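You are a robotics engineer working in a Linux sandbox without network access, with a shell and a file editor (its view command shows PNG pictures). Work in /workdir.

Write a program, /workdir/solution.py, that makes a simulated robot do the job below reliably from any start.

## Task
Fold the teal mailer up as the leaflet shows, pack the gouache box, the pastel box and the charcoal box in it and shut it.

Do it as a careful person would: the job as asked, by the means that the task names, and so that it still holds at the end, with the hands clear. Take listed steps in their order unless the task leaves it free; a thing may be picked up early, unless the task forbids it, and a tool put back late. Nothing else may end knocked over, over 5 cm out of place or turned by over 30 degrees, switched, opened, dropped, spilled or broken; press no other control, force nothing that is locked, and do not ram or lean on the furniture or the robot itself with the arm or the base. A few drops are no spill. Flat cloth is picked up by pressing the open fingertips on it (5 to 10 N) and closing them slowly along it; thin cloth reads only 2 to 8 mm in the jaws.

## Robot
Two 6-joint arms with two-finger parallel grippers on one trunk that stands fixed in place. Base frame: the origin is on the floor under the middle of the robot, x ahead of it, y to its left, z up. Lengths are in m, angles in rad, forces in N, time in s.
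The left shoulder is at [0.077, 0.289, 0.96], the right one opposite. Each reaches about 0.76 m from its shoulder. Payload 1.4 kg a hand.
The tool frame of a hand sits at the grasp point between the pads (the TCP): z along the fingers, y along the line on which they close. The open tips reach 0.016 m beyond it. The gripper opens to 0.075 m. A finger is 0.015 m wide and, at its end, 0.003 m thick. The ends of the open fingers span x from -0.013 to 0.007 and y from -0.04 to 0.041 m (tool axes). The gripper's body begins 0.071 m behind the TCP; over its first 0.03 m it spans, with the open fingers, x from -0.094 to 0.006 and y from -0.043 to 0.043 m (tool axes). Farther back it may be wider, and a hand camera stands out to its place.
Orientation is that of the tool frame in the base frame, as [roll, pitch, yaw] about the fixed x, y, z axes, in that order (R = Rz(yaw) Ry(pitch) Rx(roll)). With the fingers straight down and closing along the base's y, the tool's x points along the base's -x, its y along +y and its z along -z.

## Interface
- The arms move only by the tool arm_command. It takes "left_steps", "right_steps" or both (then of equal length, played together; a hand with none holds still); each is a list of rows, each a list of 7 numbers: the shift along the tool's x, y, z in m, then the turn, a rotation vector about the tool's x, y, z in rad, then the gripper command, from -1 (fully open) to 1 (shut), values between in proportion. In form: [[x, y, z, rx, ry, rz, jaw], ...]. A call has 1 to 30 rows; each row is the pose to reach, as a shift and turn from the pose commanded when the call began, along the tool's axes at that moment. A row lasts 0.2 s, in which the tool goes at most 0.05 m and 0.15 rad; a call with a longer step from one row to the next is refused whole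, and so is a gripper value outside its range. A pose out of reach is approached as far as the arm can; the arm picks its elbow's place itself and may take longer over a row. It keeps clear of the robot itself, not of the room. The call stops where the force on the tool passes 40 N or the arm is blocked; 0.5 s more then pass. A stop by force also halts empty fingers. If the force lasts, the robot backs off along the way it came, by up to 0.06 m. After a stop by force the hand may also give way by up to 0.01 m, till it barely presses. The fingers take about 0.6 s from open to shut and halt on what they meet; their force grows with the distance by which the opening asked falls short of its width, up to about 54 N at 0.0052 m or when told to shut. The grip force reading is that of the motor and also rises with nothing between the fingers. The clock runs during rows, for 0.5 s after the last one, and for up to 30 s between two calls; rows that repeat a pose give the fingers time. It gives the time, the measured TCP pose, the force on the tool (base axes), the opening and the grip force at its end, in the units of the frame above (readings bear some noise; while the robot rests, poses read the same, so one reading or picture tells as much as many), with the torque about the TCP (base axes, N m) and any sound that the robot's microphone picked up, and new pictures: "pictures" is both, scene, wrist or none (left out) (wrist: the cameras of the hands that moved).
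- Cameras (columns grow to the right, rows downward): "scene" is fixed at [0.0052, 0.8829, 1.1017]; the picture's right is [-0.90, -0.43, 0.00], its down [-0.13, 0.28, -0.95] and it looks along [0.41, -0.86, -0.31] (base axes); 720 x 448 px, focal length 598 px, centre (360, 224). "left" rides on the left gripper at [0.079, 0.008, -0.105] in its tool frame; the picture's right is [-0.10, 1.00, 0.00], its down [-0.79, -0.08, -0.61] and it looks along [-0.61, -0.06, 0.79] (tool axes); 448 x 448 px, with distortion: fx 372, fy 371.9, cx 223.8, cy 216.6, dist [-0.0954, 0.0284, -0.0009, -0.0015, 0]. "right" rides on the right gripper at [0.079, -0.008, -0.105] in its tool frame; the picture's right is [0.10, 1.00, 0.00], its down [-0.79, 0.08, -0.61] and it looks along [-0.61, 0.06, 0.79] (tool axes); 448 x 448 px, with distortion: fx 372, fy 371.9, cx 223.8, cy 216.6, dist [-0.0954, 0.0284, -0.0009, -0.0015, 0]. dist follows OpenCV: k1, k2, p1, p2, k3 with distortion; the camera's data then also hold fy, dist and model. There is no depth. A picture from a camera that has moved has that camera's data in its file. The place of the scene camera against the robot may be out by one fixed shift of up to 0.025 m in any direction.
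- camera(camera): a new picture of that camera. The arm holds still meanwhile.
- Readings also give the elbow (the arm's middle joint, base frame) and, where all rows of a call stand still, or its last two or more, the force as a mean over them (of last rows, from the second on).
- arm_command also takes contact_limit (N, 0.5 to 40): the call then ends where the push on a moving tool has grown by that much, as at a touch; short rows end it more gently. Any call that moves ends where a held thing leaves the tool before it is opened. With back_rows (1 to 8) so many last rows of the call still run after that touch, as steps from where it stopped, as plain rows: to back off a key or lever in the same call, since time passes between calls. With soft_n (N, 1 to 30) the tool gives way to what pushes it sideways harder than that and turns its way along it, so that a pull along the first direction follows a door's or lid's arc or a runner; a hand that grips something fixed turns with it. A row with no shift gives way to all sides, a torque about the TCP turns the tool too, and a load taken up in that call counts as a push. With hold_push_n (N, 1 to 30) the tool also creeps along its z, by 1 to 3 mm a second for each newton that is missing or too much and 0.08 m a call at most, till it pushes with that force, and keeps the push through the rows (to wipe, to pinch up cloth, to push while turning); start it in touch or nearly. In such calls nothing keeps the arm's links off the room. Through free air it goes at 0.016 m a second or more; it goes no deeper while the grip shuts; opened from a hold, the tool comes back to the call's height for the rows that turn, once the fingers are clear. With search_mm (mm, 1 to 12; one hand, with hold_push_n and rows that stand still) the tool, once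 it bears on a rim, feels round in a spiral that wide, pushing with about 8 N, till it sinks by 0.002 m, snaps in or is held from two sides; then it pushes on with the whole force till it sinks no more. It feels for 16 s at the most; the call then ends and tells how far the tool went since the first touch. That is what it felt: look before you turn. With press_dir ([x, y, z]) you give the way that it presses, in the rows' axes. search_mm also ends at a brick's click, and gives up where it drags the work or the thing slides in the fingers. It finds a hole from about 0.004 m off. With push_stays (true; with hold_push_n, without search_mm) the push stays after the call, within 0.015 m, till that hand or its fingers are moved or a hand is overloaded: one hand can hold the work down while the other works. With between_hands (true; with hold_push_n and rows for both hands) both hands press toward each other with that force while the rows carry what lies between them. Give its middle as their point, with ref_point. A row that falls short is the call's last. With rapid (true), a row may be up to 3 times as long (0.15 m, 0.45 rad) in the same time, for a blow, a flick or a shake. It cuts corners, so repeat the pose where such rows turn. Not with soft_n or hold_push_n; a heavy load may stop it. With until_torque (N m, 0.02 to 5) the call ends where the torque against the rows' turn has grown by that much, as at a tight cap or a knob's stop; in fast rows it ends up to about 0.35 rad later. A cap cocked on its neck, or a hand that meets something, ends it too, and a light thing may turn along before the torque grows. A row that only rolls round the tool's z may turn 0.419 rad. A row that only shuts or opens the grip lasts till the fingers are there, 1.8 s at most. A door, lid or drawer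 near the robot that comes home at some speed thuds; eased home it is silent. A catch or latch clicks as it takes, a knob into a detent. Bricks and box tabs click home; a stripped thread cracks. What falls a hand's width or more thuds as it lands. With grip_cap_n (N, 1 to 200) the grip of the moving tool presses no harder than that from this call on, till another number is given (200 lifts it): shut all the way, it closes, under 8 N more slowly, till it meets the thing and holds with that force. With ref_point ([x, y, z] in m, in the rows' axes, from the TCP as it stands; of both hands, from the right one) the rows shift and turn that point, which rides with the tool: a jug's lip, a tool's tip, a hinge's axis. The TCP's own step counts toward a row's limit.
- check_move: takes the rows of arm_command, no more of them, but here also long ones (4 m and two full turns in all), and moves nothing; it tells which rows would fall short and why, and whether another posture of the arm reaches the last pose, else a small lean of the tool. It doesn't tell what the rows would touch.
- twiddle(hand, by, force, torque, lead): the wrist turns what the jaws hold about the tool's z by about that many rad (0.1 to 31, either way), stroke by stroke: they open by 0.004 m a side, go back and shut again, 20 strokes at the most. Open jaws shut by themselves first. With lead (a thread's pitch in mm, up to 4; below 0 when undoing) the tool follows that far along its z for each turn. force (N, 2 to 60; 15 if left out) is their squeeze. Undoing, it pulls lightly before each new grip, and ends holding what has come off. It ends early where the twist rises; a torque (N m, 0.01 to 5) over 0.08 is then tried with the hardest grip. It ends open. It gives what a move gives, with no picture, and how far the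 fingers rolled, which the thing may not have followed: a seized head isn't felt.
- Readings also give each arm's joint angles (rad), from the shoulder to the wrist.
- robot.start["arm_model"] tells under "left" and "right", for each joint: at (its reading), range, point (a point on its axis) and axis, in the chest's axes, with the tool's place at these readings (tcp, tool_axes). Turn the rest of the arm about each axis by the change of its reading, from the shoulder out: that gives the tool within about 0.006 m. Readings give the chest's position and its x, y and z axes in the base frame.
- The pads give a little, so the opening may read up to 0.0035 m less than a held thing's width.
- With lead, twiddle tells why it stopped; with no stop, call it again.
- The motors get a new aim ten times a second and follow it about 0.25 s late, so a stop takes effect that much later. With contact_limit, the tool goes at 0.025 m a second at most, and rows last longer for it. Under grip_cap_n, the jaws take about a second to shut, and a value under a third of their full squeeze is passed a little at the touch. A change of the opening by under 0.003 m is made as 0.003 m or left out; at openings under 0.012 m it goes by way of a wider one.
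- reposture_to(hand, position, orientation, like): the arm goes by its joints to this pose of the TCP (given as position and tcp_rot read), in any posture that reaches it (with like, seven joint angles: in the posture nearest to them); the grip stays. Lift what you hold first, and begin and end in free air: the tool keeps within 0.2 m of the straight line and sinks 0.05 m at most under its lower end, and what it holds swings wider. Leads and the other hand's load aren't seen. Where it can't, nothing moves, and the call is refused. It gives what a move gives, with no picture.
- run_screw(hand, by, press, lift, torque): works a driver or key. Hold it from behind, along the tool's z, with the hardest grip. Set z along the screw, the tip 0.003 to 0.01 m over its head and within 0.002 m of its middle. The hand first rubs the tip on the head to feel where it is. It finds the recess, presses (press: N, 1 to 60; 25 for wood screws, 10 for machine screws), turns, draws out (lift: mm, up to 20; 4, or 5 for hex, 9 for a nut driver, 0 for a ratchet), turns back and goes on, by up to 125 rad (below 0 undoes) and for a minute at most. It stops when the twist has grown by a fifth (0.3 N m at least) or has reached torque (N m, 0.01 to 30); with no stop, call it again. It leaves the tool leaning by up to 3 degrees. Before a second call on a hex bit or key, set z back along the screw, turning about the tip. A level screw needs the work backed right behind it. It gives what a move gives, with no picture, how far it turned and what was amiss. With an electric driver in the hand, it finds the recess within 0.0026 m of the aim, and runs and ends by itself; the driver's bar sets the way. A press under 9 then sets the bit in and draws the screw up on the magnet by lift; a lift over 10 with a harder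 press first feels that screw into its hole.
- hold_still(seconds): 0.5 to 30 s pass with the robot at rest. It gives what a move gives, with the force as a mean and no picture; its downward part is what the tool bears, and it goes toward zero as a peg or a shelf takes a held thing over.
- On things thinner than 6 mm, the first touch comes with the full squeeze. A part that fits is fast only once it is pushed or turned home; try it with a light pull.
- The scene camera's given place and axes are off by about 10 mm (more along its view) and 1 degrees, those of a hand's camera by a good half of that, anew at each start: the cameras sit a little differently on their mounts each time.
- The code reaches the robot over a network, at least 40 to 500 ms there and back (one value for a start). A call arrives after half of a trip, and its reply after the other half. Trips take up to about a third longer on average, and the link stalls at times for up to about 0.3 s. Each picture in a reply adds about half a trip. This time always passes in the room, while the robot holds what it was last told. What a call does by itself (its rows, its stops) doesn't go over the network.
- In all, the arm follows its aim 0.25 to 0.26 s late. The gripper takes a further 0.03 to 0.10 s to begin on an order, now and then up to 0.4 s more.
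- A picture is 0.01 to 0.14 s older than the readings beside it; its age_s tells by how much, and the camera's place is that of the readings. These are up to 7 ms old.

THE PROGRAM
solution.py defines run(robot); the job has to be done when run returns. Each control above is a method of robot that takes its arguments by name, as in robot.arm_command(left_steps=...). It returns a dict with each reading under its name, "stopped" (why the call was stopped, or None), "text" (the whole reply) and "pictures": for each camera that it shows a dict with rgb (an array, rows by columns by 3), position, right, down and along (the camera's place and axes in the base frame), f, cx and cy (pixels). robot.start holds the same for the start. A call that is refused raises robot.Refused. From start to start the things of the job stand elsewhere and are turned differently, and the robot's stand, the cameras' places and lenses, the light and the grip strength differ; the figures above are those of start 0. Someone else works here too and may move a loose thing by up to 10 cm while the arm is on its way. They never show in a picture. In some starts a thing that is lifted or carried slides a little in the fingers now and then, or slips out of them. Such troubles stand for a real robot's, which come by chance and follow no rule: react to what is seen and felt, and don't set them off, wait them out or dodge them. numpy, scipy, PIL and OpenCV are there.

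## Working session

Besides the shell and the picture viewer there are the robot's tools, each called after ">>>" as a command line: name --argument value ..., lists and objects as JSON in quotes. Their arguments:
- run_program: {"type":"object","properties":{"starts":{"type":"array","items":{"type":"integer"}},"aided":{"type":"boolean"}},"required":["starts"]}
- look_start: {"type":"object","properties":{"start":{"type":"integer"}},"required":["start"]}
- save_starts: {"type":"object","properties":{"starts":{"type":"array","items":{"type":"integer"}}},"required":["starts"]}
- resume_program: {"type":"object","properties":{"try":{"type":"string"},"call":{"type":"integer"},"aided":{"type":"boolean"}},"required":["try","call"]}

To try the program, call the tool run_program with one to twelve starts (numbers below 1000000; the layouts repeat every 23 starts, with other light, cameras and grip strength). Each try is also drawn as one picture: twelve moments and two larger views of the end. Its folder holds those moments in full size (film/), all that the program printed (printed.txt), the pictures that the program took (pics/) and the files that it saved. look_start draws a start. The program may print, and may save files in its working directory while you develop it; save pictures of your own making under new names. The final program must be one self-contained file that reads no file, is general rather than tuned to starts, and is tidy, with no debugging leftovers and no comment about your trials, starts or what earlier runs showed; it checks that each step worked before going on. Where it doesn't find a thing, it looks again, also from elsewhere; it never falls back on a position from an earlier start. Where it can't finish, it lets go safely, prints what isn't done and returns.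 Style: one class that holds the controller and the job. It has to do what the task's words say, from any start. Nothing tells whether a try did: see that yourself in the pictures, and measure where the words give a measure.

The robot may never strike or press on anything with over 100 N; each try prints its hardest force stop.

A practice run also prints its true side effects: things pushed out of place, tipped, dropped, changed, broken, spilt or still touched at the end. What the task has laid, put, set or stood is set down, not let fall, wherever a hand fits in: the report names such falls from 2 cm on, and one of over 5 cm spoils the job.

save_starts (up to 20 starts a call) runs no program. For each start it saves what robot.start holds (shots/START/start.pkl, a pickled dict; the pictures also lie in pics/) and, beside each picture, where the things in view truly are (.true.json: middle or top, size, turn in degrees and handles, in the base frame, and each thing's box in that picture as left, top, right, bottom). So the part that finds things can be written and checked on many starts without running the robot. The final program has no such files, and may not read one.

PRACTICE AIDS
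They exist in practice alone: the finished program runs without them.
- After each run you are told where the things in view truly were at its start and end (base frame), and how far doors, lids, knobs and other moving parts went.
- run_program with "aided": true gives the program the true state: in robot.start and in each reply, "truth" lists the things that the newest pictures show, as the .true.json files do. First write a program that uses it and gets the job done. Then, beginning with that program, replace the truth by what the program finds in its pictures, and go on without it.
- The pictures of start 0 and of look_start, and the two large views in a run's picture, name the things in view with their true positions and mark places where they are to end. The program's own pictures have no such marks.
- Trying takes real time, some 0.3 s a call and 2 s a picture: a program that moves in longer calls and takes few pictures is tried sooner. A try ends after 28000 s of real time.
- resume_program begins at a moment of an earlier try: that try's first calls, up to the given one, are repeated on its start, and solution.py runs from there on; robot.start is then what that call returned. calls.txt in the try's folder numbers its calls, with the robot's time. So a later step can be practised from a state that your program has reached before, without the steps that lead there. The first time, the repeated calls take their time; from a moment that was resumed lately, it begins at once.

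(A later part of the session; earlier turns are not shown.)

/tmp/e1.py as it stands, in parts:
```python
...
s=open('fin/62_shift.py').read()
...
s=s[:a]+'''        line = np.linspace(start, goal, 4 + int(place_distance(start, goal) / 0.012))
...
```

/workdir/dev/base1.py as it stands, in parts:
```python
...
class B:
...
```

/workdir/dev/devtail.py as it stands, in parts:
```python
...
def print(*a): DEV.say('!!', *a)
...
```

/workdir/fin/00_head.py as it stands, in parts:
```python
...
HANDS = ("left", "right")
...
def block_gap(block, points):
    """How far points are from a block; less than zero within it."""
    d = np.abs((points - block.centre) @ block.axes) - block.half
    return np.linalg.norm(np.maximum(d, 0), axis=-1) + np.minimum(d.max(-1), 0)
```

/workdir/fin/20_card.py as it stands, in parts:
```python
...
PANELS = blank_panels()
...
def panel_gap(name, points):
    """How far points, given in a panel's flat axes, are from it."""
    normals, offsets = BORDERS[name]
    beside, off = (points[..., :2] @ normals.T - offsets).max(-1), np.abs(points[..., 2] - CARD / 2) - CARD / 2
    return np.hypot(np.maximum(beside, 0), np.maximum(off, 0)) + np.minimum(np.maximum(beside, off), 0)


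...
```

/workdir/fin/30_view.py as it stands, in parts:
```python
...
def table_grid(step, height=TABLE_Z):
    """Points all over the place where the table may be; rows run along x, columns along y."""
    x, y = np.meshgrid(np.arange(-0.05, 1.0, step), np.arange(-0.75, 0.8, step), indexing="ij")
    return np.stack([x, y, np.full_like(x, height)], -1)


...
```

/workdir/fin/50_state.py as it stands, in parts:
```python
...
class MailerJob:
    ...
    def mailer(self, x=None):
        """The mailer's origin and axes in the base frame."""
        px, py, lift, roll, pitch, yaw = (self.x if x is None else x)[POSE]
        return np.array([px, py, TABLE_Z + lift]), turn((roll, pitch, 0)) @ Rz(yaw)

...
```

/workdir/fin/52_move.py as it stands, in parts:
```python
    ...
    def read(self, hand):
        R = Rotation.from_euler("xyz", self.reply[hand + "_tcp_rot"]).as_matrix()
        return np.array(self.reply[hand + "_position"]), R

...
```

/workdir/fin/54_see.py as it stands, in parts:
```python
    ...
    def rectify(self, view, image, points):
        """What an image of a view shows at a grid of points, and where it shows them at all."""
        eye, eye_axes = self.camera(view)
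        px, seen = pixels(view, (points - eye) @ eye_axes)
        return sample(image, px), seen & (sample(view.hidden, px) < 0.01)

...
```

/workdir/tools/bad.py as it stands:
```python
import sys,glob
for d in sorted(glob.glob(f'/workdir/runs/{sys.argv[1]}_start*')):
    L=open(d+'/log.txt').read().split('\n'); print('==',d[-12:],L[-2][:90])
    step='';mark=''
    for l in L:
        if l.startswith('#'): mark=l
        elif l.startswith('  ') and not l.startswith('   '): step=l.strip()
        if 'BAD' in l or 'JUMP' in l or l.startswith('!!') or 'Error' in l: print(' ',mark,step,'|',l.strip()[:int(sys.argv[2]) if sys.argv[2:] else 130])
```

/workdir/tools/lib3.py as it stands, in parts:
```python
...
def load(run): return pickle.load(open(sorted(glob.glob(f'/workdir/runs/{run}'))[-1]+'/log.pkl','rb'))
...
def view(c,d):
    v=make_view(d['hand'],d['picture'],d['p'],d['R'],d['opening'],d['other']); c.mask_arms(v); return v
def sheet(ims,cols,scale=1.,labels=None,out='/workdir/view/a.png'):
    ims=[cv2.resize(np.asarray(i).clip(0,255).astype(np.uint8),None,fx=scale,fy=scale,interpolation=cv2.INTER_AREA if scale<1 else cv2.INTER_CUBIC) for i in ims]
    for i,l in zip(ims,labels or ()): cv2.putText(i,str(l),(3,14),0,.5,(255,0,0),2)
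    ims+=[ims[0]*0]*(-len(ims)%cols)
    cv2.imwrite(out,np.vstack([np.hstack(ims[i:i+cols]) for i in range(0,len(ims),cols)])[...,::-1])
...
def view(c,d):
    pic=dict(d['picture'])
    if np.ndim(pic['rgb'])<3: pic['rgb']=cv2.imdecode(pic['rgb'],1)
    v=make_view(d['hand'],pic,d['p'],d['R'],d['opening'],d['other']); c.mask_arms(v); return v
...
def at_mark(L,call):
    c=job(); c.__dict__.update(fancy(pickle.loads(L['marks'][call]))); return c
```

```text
truly, parts that move: teal mailer left wall top turns from 90 (shut) to 0 (open) degrees: -0 at the start, -0.2 to 98.8 on the way, 93.3 at the end; teal mailer left outer wall turns from 90 (shut) to 0 (open) degrees: -0 at the start, -0.1 to 90.4 on the way, 89.6 at the end; teal mailer left inner wall turns from 90 (shut) to 0 (open) degrees: -0 at the start, -0.2 to 107.2 on the way, 86.1 at the end; teal mailer left front ear turns from 90 (shut) to 0 (open) degrees: -0 at the start, -27.1 to 153.9 on the way, 89.5 at the end; teal mailer left back ear turns from 90 (shut) to 0 (open) degrees: -0 at the start, -17.7 to 144.4 on the way, 89.5 at the end; teal mailer front wall turns from 90 (shut) to 0 (open) degrees: -0 at the start, -0 to 147.6 on the way, 89.3 at the end; teal mailer back wall turns from 90 (shut) to 0 (open) degrees: -0 at the start, -0.1 to 144.1 on the way, 91.1 at the end; teal mailer left lid wing turns from 90 (shut) to 0 (open) degrees: -0 at the start, -0 to 156.2 on the way, 90.8 at the end

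start 35: the program ran to its end; ended at 6465 s after 1614 calls; force stops 0; side effects: none; picture: runs/076_start35/film.png
truly, at the start (base frame, m): teal mailer middle [0.457, 0.079, 0.741], turned -69.0 degrees; gouache box middle [0.492, -0.36, 0.748], turned 104.0 degrees; teal mailer inside top [0.461, 0.08, 0.743], turned -69.0 degrees; pastel box middle [0.406, -0.39, 0.748], turned -91.0 degrees; charcoal box middle [0.354, -0.203, 0.748], turned 179.0 degrees; teal mailer front wall middle [0.371, 0.046, 0.741], turned to 0.0 degrees (shut 90.0, open 0.0); teal mailer left front ear middle [0.329, 0.16, 0.741], turned to -0.0 degrees (shut 90.0, open 0.0); teal mailer right front ear middle [0.415, -0.067, 0.741], turned to -0.0 degrees (shut 90.0, open 0.0); teal mailer left outer wall middle [0.41, 0.202, 0.741], turned to -0.0 degrees (shut 90.0, open 0.0); teal mailer left wall top middle [0.397, 0.237, 0.741], turned to 0.0 degrees (shut 90.0, open 0.0); teal mailer right outer wall middle [0.504, -0.044, 0.741], turned to -0.0 degrees (shut 90.0, open 0.0); teal mailer left inner wall middle [0.384, 0.271, 0.741], turned to 0.0 degrees (shut 90.0, open 0.0); teal mailer right wall top middle [0.517, -0.079, 0.741], turned to 0.0 degrees (shut 90.0, open 0.0); teal mailer back wall middle [0.544, 0.112, 0.741], turned to -0.0 degrees (shut 90.0, open 0.0); teal mailer left back ear middle [0.499, 0.225, 0.741], turned to 0.0 degrees (shut 90.0, open 0.0); teal mailer right inner wall middle [0.53, -0.113, 0.741], turned to 0.0 degrees (shut 90.0, open 0.0)
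truly, at the end (base frame, m): teal mailer middle [0.422, -0.014, 0.741], turned 0.0 degrees; gouache box middle [0.492, -0.36, 0.748], turned 104.0 degrees; teal mailer inside top [0.422, -0.01, 0.743], turned 0.0 degrees; pastel box middle [0.39, -0.432, 0.748], turned -2.0 degrees; charcoal box middle [0.271, -0.269, 0.748], turned -85.0 degrees; teal mailer left lid wing middle [0.309, 0.071, 0.863], turned to 0.1 degrees (shut 90.0, open 0.0); teal mailer tuck flap middle [0.421, 0.083, 0.949], turned to 15.1 degrees (shut 90.0, open 0.0); teal mailer lid middle [0.421, 0.072, 0.863], turned to 0.3 degrees (shut 90.0, open 0.0); violet segment middle [0.309, 0.479, 0.752], turned -101.0 degrees; teal mailer left front ear middle [0.302, -0.081, 0.773], turned to -13.2 degrees (shut 90.0, open 0.0); green segment middle [0.379, 0.479, 0.752], turned 94.0 degrees; teal mailer left back ear middle [0.3, 0.051, 0.773], turned to -0.5 degrees (shut 90.0, open 0.0); teal mailer front wall middle [0.422, -0.074, 0.775], turned to 88.4 degrees (shut 90.0, open 0.0); teal mailer back wall middle [0.421, 0.052, 0.774], turned to 77.2 degrees (shut 90.0, open 0.0); orange triangle middle [0.485, 0.481, 0.752], turned 0.0 degrees; red segment middle [0.379, 0.567, 0.752], turned 93.0 degrees
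truly, parts that move: teal mailer front wall turns from 90 (shut) to 0 (open) degrees: 0 at the start, 0 to 148.2 on the way, 88.4 at the end; teal mailer left front ear turns from 90 (shut) to 0 (open) degrees: -0 at the start, -27.8 to -0 on the way, -13.2 at the end; teal mailer right front ear turns from 90 (shut) to 0 (open) degrees: -0 at the start, -27.8 to -0 on the way, -13.2 at the end; teal mailer left outer wall turns from 90 (shut) to 0 (open) degrees: -0 at the start, -0 to 0.3 on the way, 0 at the end; teal mailer left wall top turns from 90 (shut) to 0 (open) degrees: 0 at the start, -0.1 to 0 on the way, -0.1 at the end; teal mailer right outer wall turns from 90 (shut) to 0 (open) degrees: -0 at the start, -0 to 0.7 on the way, 0.1 at the end; teal mailer left inner wall turns from 90 (shut) to 0 (open) degrees: 0 at the start, -0.1 to 0 on the way, -0.1 at the end; teal mailer right wall top turns from 90 (shut) to 0 (open) degrees: 0 at the start, -0.1 to 0 on the way, -0 at the end
```

```bash
cd /workdir; python3 tools/bad.py 076 110 | cut -c1-170 | head -60
```

```text
== /076_start23 calls 641 robot time 1110.7 real 1197 done: ['lid']
  #446 press_side left | JUMP gouache box 455 [-61.   9.   0.]
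== /076_start24 calls 687 robot time 1402.2 real 1512 done: ['lid']
  #415 carry right 12 | ~0.04 ~0.04   look 15 l2 m0.57 c0.96 @424,33,-96 err -0,-0,-0 lbe=85(98) rt=94(90) BAD
  #477 move_box gouache | !! gouache box: the gouache box is not in the fingers
  #640 carry left 2 | ~0.01 ~0.01   JUMP pastel box 651 [-17. -11.  -1.]
== /076_start26 calls 656 robot time 1173.3 real 1322 done: ['lid']
== /076_start27 calls 659 robot time 1084.6 real 1227 done: ['lid']
== /076_start28 calls 764 robot time 1335.1 real 1422 done: ['lid']
  #179 pinch_up front | !! front and back walls: the right hand cannot reach its aim
  #516 move_box gouache | !! gouache box: the right hand was stopped: stopped in row 1 (right hand): the held thing left the tool; the c
  #712 carry left 2 | JUMP gouache box 716 [11. 31.  0.]
  #712 carry left 2 | JUMP pastel box 716 [11. 31.  0.]
  #712 carry left 2 | JUMP charcoal box 716 [11. 31.  0.]
  #712 carry left 2 | ~0.02 ~0.01   JUMP gouache box 720 [-20.  -1.   0.]
  #712 carry left 2 | JUMP pastel box 720 [-21.  -2.   0.]
  #712 carry left 2 | JUMP charcoal box 720 [-20.  -2.   0.]
== /076_start30 calls 680 robot time 1217.6 real 1407 done: ['lid']
  #187 raise_walls | look 7 l2 m0.54 c0.95 @394,-16,2 err -1,1,0 F=146 lfe=-21(-10) rfe=-21(-19) BAD
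  #495 move_box pastel | !! pastel box: the right hand was stopped: stopped in row 3 (right hand): the held thing left the tool; the co
== /076_start32 calls 697 robot time 1341.3 real 1450 done: ['lid']
  #477 move_box gouache | !! gouache box: the gouache box is not in the fingers
  #647 carry left 2 | ~0.02   JUMP gouache box 653 [-17.  14.   1.]
  #647 carry left 2 | JUMP pastel box 653 [-16.  13.   1.]
  #647 carry left 2 | JUMP charcoal box 653 [-16.  13.   1.]
== /076_start33 calls 732 robot time 1274.4 real 1349 done: ['lid']
  #73 draw_near gouache | JUMP charcoal box 82 [-17. -11.   0.]
  #685 carry left 2 | ~0.03 ~0.03 ~0.02   JUMP gouache box 697 [-22.  14.   0.]
== /076_start34 calls 677 robot time 1324.0 real 1335 done: ['lid']
  #482 move_box gouache 45 | !! gouache box: the gouache box is not in the fingers
== /076_start35 calls 1000 robot time 6465.3 real 7412 done: ['front and back walls']
   survey | !! looking round: the pictures of the blank do not agree
  #293 raise_walls | !! front and back walls: the mailer is not to be made out
  #293 raise_walls | !! front and back walls: the mailer is not to be made out
  #293 raise_walls | !! front and back walls: the mailer is not to be made out
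  #293 raise_walls | !! front and back walls: the mailer is not to be made out
  #293 raise_walls | !! front and back walls: the mailer is not to be made out
  #293 raise_walls | !! front and back walls: the mailer is not to be made out
  #293 raise_walls | !! front and back walls: the mailer is not to be made out
  #293 raise_walls | !! front and back walls: the mailer is not to be made out
  #293 raise_walls | !! front and back walls: the mailer is not to be made out
  #293 raise_walls | !! front and back walls: the mailer is not to be made out
  #293 raise_walls | !! front and back walls: the mailer is not to be made out
  #293 raise_walls | !! front and back walls: the mailer is not to be made out
  #293 raise_walls | !! front and back walls: the mailer is not to be made out
  #293 raise_walls | !! front and back walls: the mailer is not to be made out
  #293 raise_walls | !! right ears: the mailer is not to be made out
  #293 raise_walls | !! right ears: the mailer is not to be made out
  #293 raise_walls | !! right ears: the mailer is not to be made out
  #293 raise_walls | !! right ears: the mailer is not to be made out
  #293 raise_walls | !! right ears: the mailer is not to be made out
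  #293 raise_walls | !! right ears: it does not come right; not done: right ears, left ears, right side wall, left side wall, gouac
```

```bash
cd /workdir && grep -n "raise_walls" runs/076_start35/log.txt | head -3; awk '/raise_walls/{f=1} f' runs/076_start35/log.txt | cut -c1-150 | head -40
```

```text
53:  raise_walls 
  raise_walls 
   glance #86 n53 m0.60 c0.95
   look 10 l2 m0.77 c0.97 @397,-14,2 err -0,0,0 F=144 lfe=-17 rfe=-17
!! front and back walls: the mailer is not to be made out
!! front and back walls: the mailer is not to be made out
!! front and back walls: the mailer is not to be made out
!! front and back walls: the mailer is not to be made out
!! front and back walls: the mailer is not to be made out
!! front and back walls: the mailer is not to be made out
!! front and back walls: the mailer is not to be made out
!! front and back walls: the mailer is not to be made out
!! front and back walls: the mailer is not to be made out
!! front and back walls: the mailer is not to be made out
!! front and back walls: the mailer is not to be made out
!! front and back walls: the mailer is not to be made out
!! front and back walls: the mailer is not to be made out
!! front and back walls: the mailer is not to be made out
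!! right ears: the mailer is not to be made out
!! right ears: the mailer is not to be made out
!! right ears: the mailer is not to be made out
!! right ears: the mailer is not to be made out
!! right ears: the mailer is not to be made out
!! right ears: it does not come right; not done: right ears, left ears, right side wall, left side wall, gouache box, pastel box, charcoal box, left w
END F=88 B=77 L=0 T=15 lo=0 lt=-0 li=-0 lfe=-13 lbe=-0 lw=0 ro=0 rt=-0 ri=-0 rfe=-13 rbe=-0 rw=0
calls 1000 robot time 6465.3 real 7412 done: ['front and back walls']
```

```bash
cd /workdir && head -56 runs/076_start35/log.txt | cut -c1-140; cat tools/lib3.py
```

```text
  survey 
calibration [0.77 0.99]
calibration [0.52 0.66]
!! looking round: the pictures of the blank do not agree
  survey 
calibration [0.77 0.99]
calibration [0.54 0.67]
boxes {'pastel': array([1., 1.]), 'charcoal': array([-0.,  2.]), 'gouache': array([1., 1.])}
#142
   pastel #64 s0.82 err 0,-1,0
  move_box pastel 0 45
   pastel #65 s0.83 err 1,-1,0
   pastel #66 s0.85 err 1,-0,1
#160
   charcoal #67 s0.71 err -0,-0,0
  move_box charcoal 45
   charcoal #68 s0.78 err -1,-1,0
   charcoal #69 s0.74 err -0,-1,0
#178
  push left -70
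   look 0 l1 m0.85 c1.00 @405,51,-63 err -2,-1,0
#187
  push left -70
   look 1 l1 m0.80 c0.99 @398,70,-48 err -1,-0,-0
#196
  push left -70
   look 2 l1 m0.85 c0.99 @371,101,-26 err -1,1,0
#207
  push left 0
   look 3 l1 m0.70 c0.99 @372,57,-19 err -2,-1,0
#215
  push left 0
   look 4 l1 m0.67 c0.99 @386,-26,-5 err -1,0,0
#223
  push right 0
   look 5 r1 m0.40 c0.81 @392,-11,-1 err 1,0,1
#233
  push left 0
   look 6 l1 m0.78 c0.99 @396,-22,1 err 0,1,1
#243
  pinch_up front
   glance #77 n106 m0.58 c0.72
   look 7 r2 m0.59 c0.81 @397,-24,1 err -0,-0,-0 F=5
#261
  pinch_up front
   glance #80 n104 m0.65 c0.74
   look 8 r2 m0.50 c0.71 @397,-24,2 err 0,-2,0 F=12
#277
  pinch_up tuck
   glance #83 n60 m0.80 c1.00
   look 9 l2 m0.83 c0.95 @397,-21,2 err -0,-0,0 T=11
#293
  raise_walls 
   glance #86 n53 m0.60 c0.95
   look 10 l2 m0.77 c0.97 @397,-14,2 err -0,0,0 F=144 lfe=-17 rfe=-17
!! front and back walls: the mailer is not to be made out
import os; os.environ['OMP_NUM_THREADS']='1'; os.environ['OPENBLAS_NUM_THREADS']='1'
import glob, sys, pickle, json, time
for f in sorted(glob.glob('/workdir/fin/[0-8]*.py')): pass
exec(compile(''.join(open(f).read() for f in sorted(glob.glob('/workdir/fin/[0-8]*.py'))),'fin','exec'))
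np.set_printoptions(precision=3, suppress=True, linewidth=190)
def load(run): return pickle.load(open(sorted(glob.glob(f'/workdir/runs/{run}'))[-1]+'/log.pkl','rb'))
def job(x=None,P=None):
    s=pickle.load(open('/workdir/shots/0/start.pkl','rb')); c=MailerJob(SimpleNamespace(start=s))
    if x is not None: c.x,c.P=x.copy(),P.astype(float)
    return c
def view(c,d):
    v=make_view(d['hand'],d['picture'],d['p'],d['R'],d['opening'],d['other']); c.mask_arms(v); return v
def sheet(ims,cols,scale=1.,labels=None,out='/workdir/view/a.png'):
    ims=[cv2.resize(np.asarray(i).clip(0,255).astype(np.uint8),None,fx=scale,fy=scale,interpolation=cv2.INTER_AREA if scale<1 else cv2.INTER_CUBIC) for i in ims]
    for i,l in zip(ims,labels or ()): cv2.putText(i,str(l),(3,14),0,.5,(255,0,0),2)
    ims+=[ims[0]*0]*(-len(ims)%cols)
    cv2.imwrite(out,np.vstack([np.hstack(ims[i:i+cols]) for i in range(0,len(ims),cols)])[...,::-1])
def gauge(L,c):
    """maps true points into the estimate's frame"""
    t=L['views'][0]['truth']['teal mailer']; o,A=c.mailer(); B=Rz(t['yaw']*DEG); o0=np.array([*t['centre'][:2],.74])
    return lambda p:o+A@B.T@(np.array(p)-o0), c.x[PLACE][2]-t['yaw']*DEG
def roomjob(n):
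    d=pickle.load(open(f'/workdir/view/room{n}.pkl','rb')); c=job(d['x'],d['P']); c.room={k:Block(*b) for k,b in d['room']}; c.table=Block(*d['table']); c.found={k:np.array(v) for k,v in d['boxes'].items()}
    for h in HANDS: c.reply[h+'_position'],c.reply[h+'_tcp_rot']=[.25,.3*SIDE[h],1.],[math.pi,0,math.pi]; c.settle(h)
    return c
LAY=(0,1,5,9,10,11,15,16,17,18,19,21)
def view(c,d):
    pic=dict(d['picture'])
    if np.ndim(pic['rgb'])<3: pic['rgb']=cv2.imdecode(pic['rgb'],1)
    v=make_view(d['hand'],pic,d['p'],d['R'],d['opening'],d['other']); c.mask_arms(v); return v
def fancy(v):
    if isinstance(v, tuple) and v and isinstance(v[0], str) and v[0][0] == '@': return globals()[v[0][1:]](*v[1:])
    if isinstance(v, dict): return {k: fancy(x) for k, x in v.items()}
    if isinstance(v, list): return [fancy(x) for x in v]
    return v
def at_mark(L,call):
    c=job(); c.__dict__.update(fancy(pickle.loads(L['marks'][call]))); return c
```

```bash
cd /workdir && cat fin/54_see.py fin/55_fit.py fin/55_search.py
```

```text
    # ------------------------------------------------------------ looking

    def snap(self, hand):
        picture = self.call("camera", camera=hand)["pictures"][hand]
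        view = make_view(hand, picture, *self.read(hand), self.width(hand), self.arm_balls(OTHER[hand]))
        self.mask_arms(view)
        self.last_view[hand] = view
        return view

    def behind_arms(self, view, px):
        """Which pixels the hand itself, its load or the other arm covers."""
        eye, eye_axes = self.camera(view)
        p, R = self.true_pose(view.hand, view.p, view.R)
        own = p + np.r_[(BALLS + BALL_TRAVEL * view.opening)[:-7], self.load[view.hand]] @ R.T
        doubt = 2 * math.sqrt(self.P.diagonal()[ARM[view.hand]][-2])
        radii = np.r_[BALL_RADII[:-7] + np.clip(doubt, 0.002, 0.005), [LOAD_RADIUS + 0.006] * len(self.load[view.hand]),
                      BODY_RADII + 0.008]
        covered = behind_balls(rays(view, px), (np.r_[own, view.other_arm] - eye) @ eye_axes, radii)
        return covered.reshape(px.shape[:-1]) | (px[..., 1] > 0.84 * view.size[1])

    def mask_arms(self, view):
        grid = np.stack(np.meshgrid(*[(np.arange(n // 3) + 0.5) * n / (n // 3) for n in view.size]), -1)
        covered = cv2.morphologyEx(self.behind_arms(view, grid).astype(np.uint8), cv2.MORPH_CLOSE, np.ones((7, 7)))
        view.hidden = cv2.resize(covered.astype(np.float32), tuple(map(int, view.size)))

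    def rectify(self, view, image, points):
        """What an image of a view shows at a grid of points, and where it shows them at all."""
        eye, eye_axes = self.camera(view)
        px, seen = pixels(view, (points - eye) @ eye_axes)
        return sample(image, px), seen & (sample(view.hidden, px) < 0.01)

    def find_blank(self, views):
        """Searches the whole table for the flat blank."""
        step = 5 * MM
        grid, votes, count = table_grid(step), 0.0, 0.0
        for view in views:
            teal, seen = self.rectify(view, view.teal, grid)
            votes, count = votes + seen * np.clip((teal - 0.3) * 10, -1, 1), count + seen
        at, yaw, score = match_blank(votes / np.maximum(count, 1), step)
        return np.array([*grid[at][:2], yaw]), score

    def see_fingertip(self, view, tip, pixel):
        """Learns the camera's seat from the pixel at which it shows a point that is fixed to the tool."""
        seat = slice(ARM[view.hand].start + 27, ARM[view.hand].stop)
        place, axes = view.R.T @ (view.place - view.p), view.R.T @ view.axes

        def pixel_at(s):
            return pixels(view, (tip - place - s[3:]) @ (turn(s[:3]) @ axes))[0]

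        now = pixel_at(self.x[seat])
        H = np.zeros((2, N_STATE))
        H[:, seat] = np.array([pixel_at(self.x[seat] + 1e-5 * e) - now for e in np.eye(6)]).T / 1e-5
        gain = self.P @ H.T @ np.linalg.inv(H @ self.P @ H.T + np.eye(2) * 0.6 ** 2)
        self.x = self.x + gain @ (pixel - now)
        self.P = self.P - gain @ H @ self.P

    def see_fingertips(self, views):
        """Finds both open fingertips as what stays dark in all of a camera's pictures."""
        view, tips = views[-1], TIP + np.outer((-1, 1), (0, 0.039, 0))
        guesses = pixels(view, (view.p + tips @ view.R.T - view.place) @ view.axes)[0]
        for first in (-3, 0, -1):
            image = np.sort([view.light for view in views], 0)[first:].mean(0)
            found = [fingertip_pixel(image, guess) for guess in guesses]
            if all(pixel is not None for pixel in found) and np.ptp((found - guesses)[:, 1]) < 9:
                for tip, pixel in zip(tips, found):
                    self.see_fingertip(view, tip, pixel)
                return

    def expected_edges(self, view, x, shot=0.0):
        """Where teal is to end in a picture: pixels, normals, how they move along these with the state, and panels."""
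        origin, axes = self.mailer(x)
        eye, eye_axes = self.camera(view, x, shot)
        frames = {name: (axes @ R, origin + axes @ t) for name, (R, t) in panel_frames(x[ANGLES]).items()}
        points, outward, face = (np.empty_like(EDGE_POINTS) for _ in range(3))
        for name, (R, t) in frames.items():
            own = EDGE_OWNERS == name
            points[own], outward[own], face[own] = EDGE_POINTS[own] @ R.T + t, EDGE_NORMALS[own] @ R.T, R[:, 2]
        sight, along = unit(points - eye), np.cross(face, outward)
        facing, aside = (sight * face).sum(1), unit(np.cross(sight, along))
        aside *= np.sign((aside * outward).sum(1))[:, None]
        points += np.where(EDGE_CREASES[:, None], aside, -np.sign(facing)[:, None] * face) * CARD / 2
        px, seen = pixels(view, (points - eye) @ eye_axes)
        seen &= np.abs(facing) > 0.2
        pixel = np.linalg.norm(points - eye, axis=1) / view.focal[0]
        strip = ~EDGE_CREASES & (-(sight * outward).sum(1) * CARD > 1.5 * pixel)  # the cut face shows, and is brown
        for name, (R, t) in frames.items():
            near, beyond = (panel_hit(name, (eye - t) @ R, (points + out * pixel[:, None] * aside - t) @ R) for out in (-2, 3))
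            seen &= (EDGE_OWNERS == name) | ((near > 1) & (beyond > 1) & (strip | np.isinf(beyond)))
        points, aside, px, owners = points[seen], aside[seen], px[seen], EDGE_OWNERS[seen]
        slope = np.stack([pixels(view, (points + 1e-4 * e - eye) @ eye_axes)[0] - px for e in np.eye(3)], -1) / 1e-4
        normal = unit(np.einsum("nij,nj->ni", slope, along[seen])[:, ::-1] * (1, -1) + 1e-9)
        pull = np.einsum("ni,nij->nj", normal, slope)
        sign = np.sign((pull * aside).sum(1))[:, None]
        normal, pull = normal * sign, pull * sign
        H = np.zeros((len(px), N_STATE + 6))
        H[:, N_STATE:] = -np.c_[np.cross(points - eye, pull), pull]
        H[:, ARM[view.hand]] = H[:, N_STATE:] @ view.terms
        H[:, POSE] = np.c_[pull, np.cross(points - origin, pull)]
        for name in set(owners):
            own = owners == name
            while name != "base":
                parent, at, axis, _, _ = PANELS[name]
                R, t = frames[name]
                H[own, ANGLE[name]] = np.cross(points[own] - R @ at - t, pull[own]) @ (R @ axis)
                name = parent
        return px, normal, H, owners

    def fit(self, views, start, limits=(25, 15, 9, 5, 3, 3)):
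        """Fits the state to the teal edges in pictures, without keeping it."""
        prior, P = np.r_[self.x, np.zeros(6 * len(views))], block_diag(self.P, *[np.diag(SHOT_SPREAD ** 2)] * len(views))
        x, after = np.r_[start, prior[N_STATE:]], P
        prior[self.loose()] = start[self.loose()]
        for limit in limits:
            parts = []
            for n, view in enumerate(views):
                shot = slice(N_STATE + 6 * n, N_STATE + 6 * n + 6)
                px, normal, own, owners = self.expected_edges(view, x[:N_STATE], x[shot])
                H = np.zeros((len(px), len(x)))
                H[:, :N_STATE], H[:, shot] = own[:, :N_STATE], own[:, N_STATE:]
                reach = np.clip(3 * np.sqrt(((H @ P) * H).sum(1)), 3, limit)
                parts.append((H, reach, owners, *teal_edges(view, px, normal, reach)))
            H, reach, owners, free, found, offset = map(np.concatenate, zip(*parts))
            miss, linearised, scale = offset, x, np.maximum(reach / 4, 0.8)
            for _ in range(4):
                weight = found / (1 + (miss / scale) ** 2) / (2.5 * scale) ** 2
                after = np.linalg.solve(np.eye(len(P)) + P @ (H.T * weight) @ H, P)
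                x = prior + after @ (H.T @ (weight * (offset + H @ (linearised - prior))))
                miss = offset - H @ (x - linearised)
        return SimpleNamespace(x=x[:N_STATE], P=(after + after.T)[:N_STATE, :N_STATE] / 2, expected=owners[free],
                               matched=owners[found & (np.abs(miss) < 1.5)])

    def corner_slopes(self, view, states):
        """Where all panels' corners lie for a camera, as x / z and y / z, for each of many states."""
        error = states[:, ARM[view.hand]] @ view.terms.T
        eye, eye_axes = view.place + error[:, 3:], turn(error[:, :3]) @ view.axes
        origin, axes = placed(states[:, PLACE])
        local = (panel_corners(states[:, ANGLES]) @ transposed(axes) + (origin - eye)[:, None]) @ eye_axes
        return local[..., :2] / np.maximum(local[..., 2:], 0.01)

    def outline_scores(self, view, states, size=120, focal=90):
        """How much teal, less how much else, the mailer covers in a picture in each state; and all the teal there is."""
        steps = (np.arange(size) - size // 2) / focal
        px, seen = pixels(view, np.dstack([*np.meshgrid(steps, steps), np.ones((size, size))]))
        votes = cv2.blur(np.clip((view.teal - 0.28) * 10, -1, 1) * (view.hidden < 0.01), (3, 3))
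        votes = sample(votes, px) * seen
        corners = np.round((self.corner_slopes(view, states) * focal + size // 2) * 16).astype(np.int32)
        scores = np.empty(len(states))
        for n, outlines in enumerate(zip(*np.split(corners, CORNER_ENDS, 1))):
            shape = np.zeros(votes.shape, np.uint8)
            for outline in outlines:
                cv2.fillConvexPoly(shape, outline, 1, shift=4)
            scores[n] = (votes * shape).sum()
        return scores, np.maximum(votes, 0).sum()

    def search(self, views):
        """The state, among the likely ones, in which the mailer's outline best matches the teal in the pictures."""
        values, vectors = np.linalg.eigh(self.P)
        steps = (vectors * np.sqrt(np.maximum(values, 0))).T
        effects = []
        for view in views:
            px = self.corner_slopes(view, self.x + np.r_[0 * steps[:1], 0.01 * steps]) * view.focal
            weight = 100 / np.maximum(np.abs(px[0] / view.centre).max(1), 1) ** 4
            effects.append(((px[1:] - px[0]) * weight[:, None]).reshape(len(steps), -1))
        ways, strengths, _ = np.linalg.svd(np.hstack(effects), full_matrices=False)
        steps = ways[:, :np.clip((strengths > 10).sum(), 1, 14)].T @ steps
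        random, best = np.random.default_rng(1), np.zeros((1, len(steps)))
        for count, spread in ((300, 1.3), (150, 0.6), (150, 0.35), (100, 0.2), (100, 0.1), (100, 0.05)):
            moves = random.normal(size=(count, len(steps))) * (random.random((count, len(steps))) < 0.5 + spread / 2)
            trials = np.r_[best, best.mean(0)[None], best[random.integers(len(best), size=count)] + spread * moves]
            scores = sum(self.outline_scores(view, self.x + trials @ steps)[0] for view in views)
            best = trials[np.argsort(6 * (trials ** 2).sum(1) - scores)[:10]]
        return self.x + best[0] @ steps

    def agreement(self, view, x):
        """How much the edges in a picture speak for a state."""
        px, normal, _, _ = self.expected_edges(view, x)
        free, found, _ = teal_edges(view, px, normal, np.full(len(px), 3.0))
        return found.sum() - 0.33 * free.sum()

    def make_out(self, views):
        """The state that best explains some pictures: first by the outline, then crease by crease, then by all edges."""
        x = self.fit(views, self.search(views)).x
        for n in self.loose() * (2 if len(self.loose()) > 1 else 1):
            spread = math.sqrt(self.P[n, n])
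            most = self.x[n] + max(1.3 * spread, 20 * DEG)  # card springs back, so it is seldom folded farther than expected
            angles = np.r_[min(x[n], most), np.arange(self.x[n] - min(3 * spread, 1.4), most, 3 * DEG)]
            trials = np.where(np.arange(N_STATE) == n, angles[:, None], x)
            scores = sum(self.outline_scores(view, trials)[0] for view in views) / 12 - ((angles - self.x[n]) / spread) ** 2 / 2
            x = max((score + sum(self.agreement(view, trial) for view in views), k, trial)
                    for k, (score, trial) in enumerate(zip(scores, trials)) if score > scores.max() - 15)[2]
        return self.fit(views, x, (7, 4, 3, 3))
```

```bash
cd /workdir && sed -n 1,122p fin/30_view.py | head -75; cat > tools/t35.py <<'E'
exec(open('/workdir/tools/lib3.py').read())
L=load('076_start35'); c=at_mark(L,293)
ids=[78,81,88,90,91,84]
ims=[];lab=[]
vs=[view(c,L['views'][i]) for i in ids]
for v,i in zip(vs,ids): ims.append(v.rgb); lab.append(f'{i} {v.hand}')
for v,i in zip(vs,ids): ims.append(np.dstack([v.teal*400]*3)); lab.append('')
sheet(ims,6,.55,lab)
E
python3 tools/t35.py
```

```text
# ---------------------------------------------------------------- pictures

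def camera_terms(hand, p, R, place):
    """Matrix from an arm's error terms to the turn and shift of its camera."""
    terms = error_terms(hand, p, R)
    terms[3:] -= cross_matrix(place - p) @ terms[:3]
    terms[:3, 27:30] = terms[3:, 30:33] = R
    return terms


def make_view(hand, picture, p, R, opening, other_arm):
    """One picture of a hand's camera, with the pose that the hand read when it was taken."""
    rgb, place = np.asarray(picture["rgb"]), np.array(picture["position"], float)
    a, _, b = np.linalg.svd(np.array([picture["right"], picture["down"], picture["along"]], float).T)
    smooth = cv2.GaussianBlur(rgb.astype(np.float32), (0, 0), 0.7)
    light, tint = smooth.mean(2), (smooth[..., 1] + smooth[..., 2]) / 2 - smooth[..., 0]
    return SimpleNamespace(
        hand=hand, p=p, R=R, opening=opening, other_arm=other_arm, place=place, axes=a @ b,
        terms=camera_terms(hand, p, R, place), focal=np.array([picture["f"], picture.get("fy", picture["f"])], float),
        centre=np.array([picture["cx"], picture["cy"]], float), dist=np.array(picture.get("dist", np.zeros(5)), float),
        size=np.array(light.shape[::-1]), rgb=smooth, light=light, tint=tint, teal=tint / (light + 10))


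def view_from(view, p, R):
    """The same camera, without a picture, with its hand at another pose."""
    place = p + R @ view.R.T @ (view.place - view.p)
    return SimpleNamespace(**{**vars(view), "p": p, "R": R, "place": place, "axes": R @ view.R.T @ view.axes,
                              "terms": camera_terms(view.hand, p, R, place)})


def pixels(view, local):
    """Pixels of points given in the camera's axes, and whether they are in the picture."""
    z = np.maximum(local[..., 2], 1e-3)
    x, y = np.clip(local[..., 0] / z, -1.3, 1.3), np.clip(local[..., 1] / z, -1.3, 1.3)
    k1, k2, p1, p2, k3 = view.dist
    r = x * x + y * y
    gain = 1 + r * (k1 + r * (k2 + r * k3))
    px = np.stack([x * gain + 2 * p1 * x * y + p2 * (r + 2 * x * x),
                   y * gain + p1 * (r + 2 * y * y) + 2 * p2 * x * y], -1) * view.focal + view.centre
    return px, (local[..., 2] > 0.02) & (px > 2).all(-1) & (px < view.size - 3).all(-1)


def rays(view, px):
    """Directions of pixels in the camera's axes."""
    K = np.array([[view.focal[0], 0, view.centre[0]], [0, view.focal[1], view.centre[1]], [0, 0, 1]])
    flat = cv2.undistortPoints(np.asarray(px, float).reshape(-1, 1, 2), K, view.dist).reshape(-1, 2)
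    return unit(np.c_[flat, np.ones(len(flat))])


def behind_balls(directions, centres, radii):
    """Which looks from the origin meet one of the balls."""
    along = (directions @ centres.T).astype(np.float32)
    return ((along > 0) & (along ** 2 > (centres ** 2).sum(1) - radii ** 2)).any(1)


def sample(image, px):
    px = np.asarray(px, np.float32)
    return cv2.remap(image, px[..., 0], px[..., 1], cv2.INTER_LINEAR, borderMode=cv2.BORDER_REPLICATE)


def teal_edges(view, px, normal, reach):
    """Looks along each normal for the place where teal ends; gives which are in sight, which were found, how far off."""
    if not len(px):
        return np.zeros(0, bool), np.zeros(0, bool), np.zeros(0)
    span = float(np.ceil(reach.max()))
    steps = np.arange(-span - 3, span + 3.01, 0.5)
    lines = px[:, None] + normal[:, None] * steps[None, :, None]
    tint, teal, hidden = sample(view.tint, lines), sample(view.teal, lines), sample(view.hidden, lines) > 0.01
    hidden |= ((lines < 1) | (lines > view.size - 2)).any(-1)
    offsets = steps[6:-6]
    fall = (tint[:, :-4] - tint[:, 4:])[:, 4:-4]
    beyond = np.minimum(np.minimum(teal[:, 8:-4], teal[:, 10:-2]), teal[:, 12:])
    fits = (teal[:, :-12] > 0.3) & (beyond < 0.6 * teal[:, :-12]) & ~hidden[:, :-12] & ~hidden[:, 12:]
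    fits &= np.abs(offsets) <= reach[:, None]
    score = np.where(fits, fall / (np.abs(tint[:, :-12]) + 5), 0) * np.exp(-0.5 * (offsets / reach[:, None]) ** 2)
```

View /workdir/view/a.png

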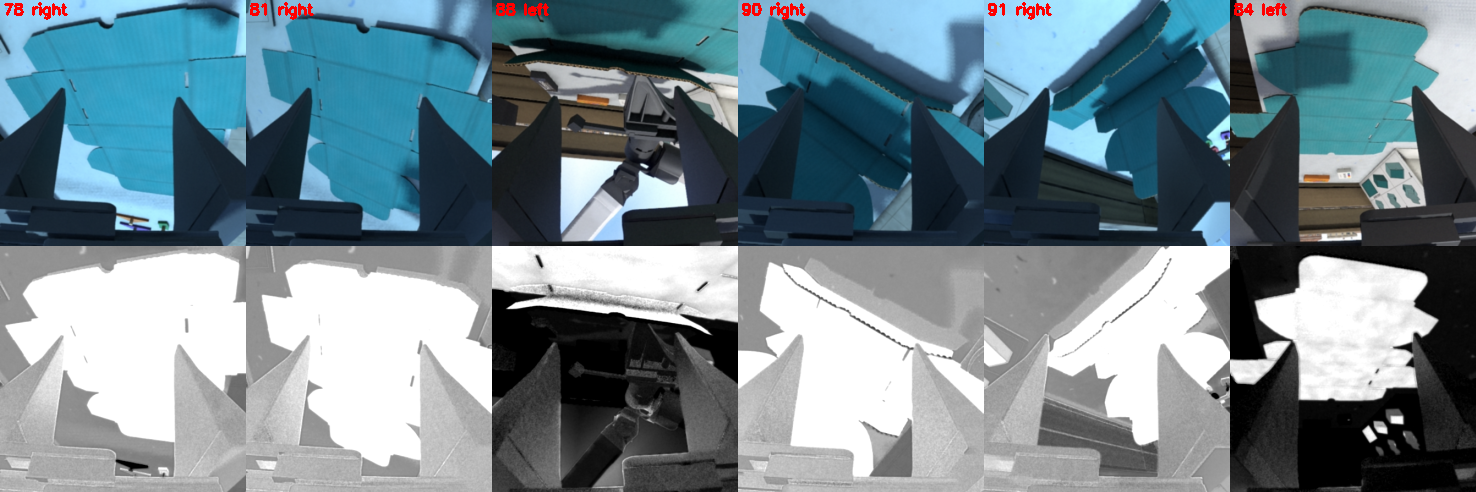

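```bash
cd /workdir && cat > tools/wb0.py <<'E'
exec(open('/workdir/tools/lib3.py').read())
out={}
for d in sorted(glob.glob('/workdir/runs/07[256]_start*'))+sorted(glob.glob('/workdir/runs/065_start*')):
    L=load(d.split('/')[-1]); m=sorted(L['marks'])[0]; c=at_mark(L,m); s=d.split('/')[-1]
    if any(k.split('_')[1]==s.split('_')[1] for k in out): continue
    # the state right after calibration
    for hand in HANDS:
        T=[];B=[];F=[]
        for dv in [v for v in L['views'][:32] if v['hand']==hand]:
            v=view(c,dv); g=table_grid(.01); rgb,seen=c.rectify(v,v.rgb,g)
            o,A=c.mailer(); gap=np.min([panel_gap(n,(g-o)@A) for n in PANELS],0)
            tab=seen&(block_gap(c.table,g)<1e-6)&(gap>.02)&(g[...,0]>.2); bl=seen&(gap<.001)
            if tab.sum()>50: T.append(np.median(rgb[tab],0))
            if bl.sum()>50: B.append(np.median(rgb[bl],0))
        T=np.array(T);B=np.array(B); t=np.median(T/T[:,1:2],0); b=np.median(B/B[:,1:2],0)
        te=lambda X:((X[:,1]+X[:,2])/2-X[:,0])/(X.mean(1)+10)
        out[s+hand]=(T,B)
        print(s[4:],hand[0],'table',t[[0,2]].round(2),'sd',(T/T[:,1:2]).std(0)[[0,2]].round(2),'lum %d'%np.median(T[:,1]),'teal %.2f'%np.median(te(T)),'blank %.2f'%np.median(te(B)),'after %.2f'%np.median(te(B/t)),end=' | ' if hand=='left' else '\n')
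E
python3 tools/wb0.py | sed 's/start//g; s/table//g' | cut -c1-190
```

```text
10 l  [1.01 0.93] sd [0.01 0.01] lum 208 teal -0.04 blank 0.56 after 0.59 | 10 r  [0.98 0.96] sd [0.01 0.01] lum 183 teal -0.01 blank 0.59 after 0.59
17 l  [1.   0.97] sd [0.01 0.01] lum 177 teal -0.01 blank 0.58 after 0.59 | 17 r  [1.05 0.94] sd [0.01 0.01] lum 207 teal -0.07 blank 0.53 after 0.58
18 l  [1.04 0.91] sd [0.06 0.02] lum 185 teal -0.08 blank 0.53 after 0.59 | 18 r  [1.06 0.92] sd [0.01 0.02] lum 203 teal -0.10 blank 0.49 after 0.56
2 l  [1.03 0.87] sd [0.02 0.02] lum 131 teal -0.09 blank 0.51 after 0.57 | 2 r  [1.08 0.91] sd [0.02 0.02] lum 118 teal -0.12 blank 0.48 after 0.56
20 l  [1.   0.96] sd [0.01 0.01] lum 208 teal -0.02 blank 0.55 after 0.57 | 20 r  [1.01 0.98] sd [0.01 0.01] lum 196 teal -0.02 blank 0.55 after 0.57
21 l  [1.02 0.97] sd [0.02 0.02] lum 180 teal -0.03 blank 0.57 after 0.59 | 21 r  [1.   0.99] sd [0.05 0.09] lum 183 teal -0.01 blank 0.58 after 0.59
4 l  [1.   0.96] sd [0.02 0.03] lum 166 teal -0.02 blank 0.58 after 0.60 | 4 r  [1.   0.94] sd [0.01 0.01] lum 175 teal -0.03 blank 0.56 after 0.59
7 l  [1.06 0.93] sd [0.01 0.01] lum 187 teal -0.09 blank 0.51 after 0.57 | 7 r  [1.04 0.93] sd [0.01 0.01] lum 197 teal -0.07 blank 0.52 after 0.57
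10 l  [1.01 0.93] sd [0.01 0.01] lum 209 teal -0.05 blank 0.56 after 0.59 | 10 r  [0.99 0.96] sd [0.01 0.01] lum 183 teal -0.01 blank 0.59 after 0.60
15 l  [1.01 0.95] sd [0.03 0.03] lum 166 teal -0.03 blank 0.58 after 0.60 | 15 r  [1.   0.99] sd [0.02 0.02] lum 197 teal -0.01 blank 0.57 after 0.58
18 l  [1.05 0.92] sd [0.1  0.01] lum 185 teal -0.10 blank 0.53 after 0.59 | 18 r  [1.06 0.92] sd [0.01 0.02] lum 208 teal -0.10 blank 0.49 after 0.56
2 l  [1.03 0.88] sd [0.02 0.02] lum 138 teal -0.09 blank 0.51 after 0.57 | 2 r  [1.08 0.91] sd [0.02 0.02] lum 127 teal -0.12 blank 0.48 after 0.56
20 l  [1.01 0.96] sd [0.01 0.02] lum 208 teal -0.02 blank 0.55 after 0.57 | 20 r  [1.01 0.98] sd [0.01 0.01] lum 196 teal -0.02 blank 0.55 after 0.57
21 l  [1.02 0.97] sd [0.02 0.03] lum 166 teal -0.03 blank 0.58 after 0.59 | 21 r  [1.   0.99] sd [0.03 0.08] lum 179 teal -0.01 blank 0.58 after 0.59
6 l  [1.02 0.94] sd [0.   0.01] lum 180 teal -0.05 blank 0.53 after 0.57 | 6 r  [1.   0.93] sd [0.01 0.02] lum 237 teal -0.04 blank 0.54 after 0.56
8 l  [1.01 0.97] sd [0.01 0.01] lum 223 teal -0.02 blank 0.56 after 0.57 | 8 r  [1.01 0.96] sd [0.01 0.01] lum 210 teal -0.04 blank 0.54 after 0.57
23 l  [1.03 0.99] sd [0. 0.] lum 210 teal -0.03 blank 0.57 after 0.59 | 23 r  [1.06 1.01] sd [0.01 0.02] lum 209 teal -0.05 blank 0.55 after 0.58
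24 l  [1.01 0.93] sd [0.01 0.02] lum 199 teal -0.04 blank 0.54 after 0.57 | 24 r  [1.02 0.91] sd [0.02 0.02] lum 200 teal -0.07 blank 0.52 after 0.57
26 l  [1.   0.98] sd [0.   0.01] lum 193 teal -0.01 blank 0.58 after 0.58 | 26 r  [1.1  0.93] sd [0.02 0.01] lum 177 teal -0.13 blank 0.48 after 0.58
27 l  [1.02 0.95] sd [0.02 0.03] lum 165 teal -0.04 blank 0.56 after 0.58 | 27 r  [1.   0.97] sd [0.02 0.02] lum 132 teal -0.01 blank 0.57 after 0.58
28 l  [1. 1.] sd [0.01 0.01] lum 171 teal -0.01 blank 0.61 after 0.61 | 28 r  [1.01 1.  ] sd [0.01 0.01] lum 182 teal -0.01 blank 0.58 after 0.59
30 l  [0.98 1.  ] sd [0.01 0.01] lum 195 teal 0.02 blank 0.62 after 0.60 | 30 r  [0.97 1.  ] sd [0.01 0.01] lum 217 teal 0.03 blank 0.62 after 0.60
32 l  [1.   0.97] sd [0.01 0.01] lum 180 teal -0.02 blank 0.57 after 0.58 | 32 r  [1.01 0.96] sd [0.01 0.01] lum 205 teal -0.02 blank 0.55 after 0.57
33 l  [0.99 1.  ] sd [0.02 0.03] lum 103 teal 0.02 blank 0.58 after 0.57 | 33 r  [1.04 0.96] sd [0.02 0.03] lum 95 teal -0.05 blank 0.51 after 0.55
34 l  [0.95 0.97] sd [0.   0.01] lum 209 teal 0.03 blank 0.61 after 0.59 | 34 r  [0.98 0.96] sd [0.01 0.01] lum 203 teal -0.00 blank 0.58 after 0.58
35 l  [0.98 1.02] sd [0.01 0.01] lum 185 teal 0.03 blank 0.61 after 0.60 | 35 r  [0.72 1.19] sd [0.01 0.02] lum 193 teal 0.37 blank 0.86 after 0.63
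0 l  [1.04 0.92] sd [0.02 0.01] lum 221 teal -0.08 blank 0.49 after 0.55 | 0 r  [1.03 0.92] sd [0.02 0.02] lum 177 teal -0.07 blank 0.49 after 0.54
13 l  [1.02 0.96] sd [0.02 0.03] lum 104 teal -0.03 blank 0.54 after 0.57 | 13 r  [1.03 0.96] sd [0.02 0.02] lum 138 teal -0.05 blank 0.53 after 0.56
15 l  [1.   0.95] sd [0.03 0.03] lum 166 teal -0.03 blank 0.58 after 0.60 | 15 r  [1.01 0.99] sd [0.02 0.02] lum 200 teal -0.01 blank 0.57 after 0.58
17 l  [1.   0.97] sd [0.01 0.02] lum 169 teal -0.01 blank 0.58 after 0.59 | 17 r  [1.05 0.94] sd [0.06 0.02] lum 174 teal -0.07 blank 0.53 after 0.58
2 l  [1.03 0.88] sd [0.02 0.02] lum 126 teal -0.09 blank 0.51 after 0.57 | 2 r  [1.08 0.91] sd [0.02 0.02] lum 126 teal -0.12 blank 0.48 after 0.56
20 l  [1.01 0.96] sd [0.01 0.01] lum 205 teal -0.02 blank 0.55 after 0.57 | 20 r  [1.01 0.98] sd [0.01 0.01] lum 196 teal -0.02 blank 0.55 after 0.57
3 l  [1.01 0.96] sd [0.02 0.03] lum 145 teal -0.03 blank 0.55 after 0.58 | 3 r  [0.99 0.94] sd [0.03 0.02] lum 177 teal -0.02 blank 0.57 after 0.59
9 l  [1.05 0.89] sd [0.06 0.02] lum 188 teal -0.10 blank 0.50 after 0.57 | 9 r  [1.04 0.92] sd [0.01 0.01] lum 216 teal -0.07 blank 0.52 after 0.57
```

>>> save_starts --starts '[35,100,101,102,103,104,105,106,107,108,109,110,111,112,113,114,115,116,117,118]'

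```text
shots/35: start.pkl, pics/000_scene.true.json, pics/000_right.true.json, pics/000_left.true.json
shots/100: start.pkl, pics/000_scene.true.json, pics/000_right.true.json, pics/000_left.true.json
shots/101: start.pkl, pics/000_scene.true.json, pics/000_right.true.json, pics/000_left.true.json
shots/102: start.pkl, pics/000_scene.true.json, pics/000_right.true.json, pics/000_left.true.json
shots/103: start.pkl, pics/000_scene.true.json, pics/000_right.true.json, pics/000_left.true.json
shots/104: start.pkl, pics/000_scene.true.json, pics/000_right.true.json, pics/000_left.true.json
shots/105: start.pkl, pics/000_scene.true.json, pics/000_right.true.json, pics/000_left.true.json
shots/106: start.pkl, pics/000_scene.true.json, pics/000_right.true.json, pics/000_left.true.json
shots/107: start.pkl, pics/000_scene.true.json, pics/000_right.true.json, pics/000_left.true.json
shots/108: start.pkl, pics/000_scene.true.json, pics/000_right.true.json, pics/000_left.true.json
shots/109: start.pkl, pics/000_scene.true.json, pics/000_right.true.json, pics/000_left.true.json
shots/110: start.pkl, pics/000_scene.true.json, pics/000_right.true.json, pics/000_left.true.json
shots/111: start.pkl, pics/000_scene.true.json, pics/000_right.true.json, pics/000_left.true.json
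shots/112: start.pkl, pics/000_scene.true.json, pics/000_right.true.json, pics/000_left.true.json
shots/113: start.pkl, pics/000_scene.true.json, pics/000_right.true.json, pics/000_left.true.json
shots/114: start.pkl, pics/000_scene.true.json, pics/000_right.true.json, pics/000_left.true.json
shots/115: start.pkl, pics/000_scene.true.json, pics/000_right.true.json, pics/000_left.true.json
shots/116: start.pkl, pics/000_scene.true.json, pics/000_right.true.json, pics/000_left.true.json
shots/117: start.pkl, pics/000_scene.true.json, pics/000_right.true.json, pics/000_left.true.json
shots/118: start.pkl, pics/000_scene.true.json, pics/000_right.true.json, pics/000_left.true.json
```

>>> save_starts --starts '[119,120,121,122,123,124,125,126,127,128,129,130,131,132,133,134,135,136,137,138]'

```text
shots/119: start.pkl, pics/000_scene.true.json, pics/000_right.true.json, pics/000_left.true.json
shots/120: start.pkl, pics/000_scene.true.json, pics/000_right.true.json, pics/000_left.true.json
shots/121: start.pkl, pics/000_scene.true.json, pics/000_right.true.json, pics/000_left.true.json
shots/122: start.pkl, pics/000_scene.true.json, pics/000_right.true.json, pics/000_left.true.json
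shots/123: start.pkl, pics/000_scene.true.json, pics/000_right.true.json, pics/000_left.true.json
shots/124: start.pkl, pics/000_scene.true.json, pics/000_right.true.json, pics/000_left.true.json
shots/125: start.pkl, pics/000_scene.true.json, pics/000_right.true.json, pics/000_left.true.json
shots/126: start.pkl, pics/000_scene.true.json, pics/000_right.true.json, pics/000_left.true.json
shots/127: start.pkl, pics/000_scene.true.json, pics/000_right.true.json, pics/000_left.true.json
shots/128: start.pkl, pics/000_scene.true.json, pics/000_right.true.json, pics/000_left.true.json
shots/129: start.pkl, pics/000_scene.true.json, pics/000_right.true.json, pics/000_left.true.json
shots/130: start.pkl, pics/000_scene.true.json, pics/000_right.true.json, pics/000_left.true.json
shots/131: start.pkl, pics/000_scene.true.json, pics/000_right.true.json, pics/000_left.true.json
shots/132: start.pkl, pics/000_scene.true.json, pics/000_right.true.json, pics/000_left.true.json
shots/133: start.pkl, pics/000_scene.true.json, pics/000_right.true.json, pics/000_left.true.json
shots/134: start.pkl, pics/000_scene.true.json, pics/000_right.true.json, pics/000_left.true.json
shots/135: start.pkl, pics/000_scene.true.json, pics/000_right.true.json, pics/000_left.true.json
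shots/136: start.pkl, pics/000_scene.true.json, pics/000_right.true.json, pics/000_left.true.json
shots/137: start.pkl, pics/000_scene.true.json, pics/000_right.true.json, pics/000_left.true.json
shots/138: start.pkl, pics/000_scene.true.json, pics/000_right.true.json, pics/000_left.true.json
```

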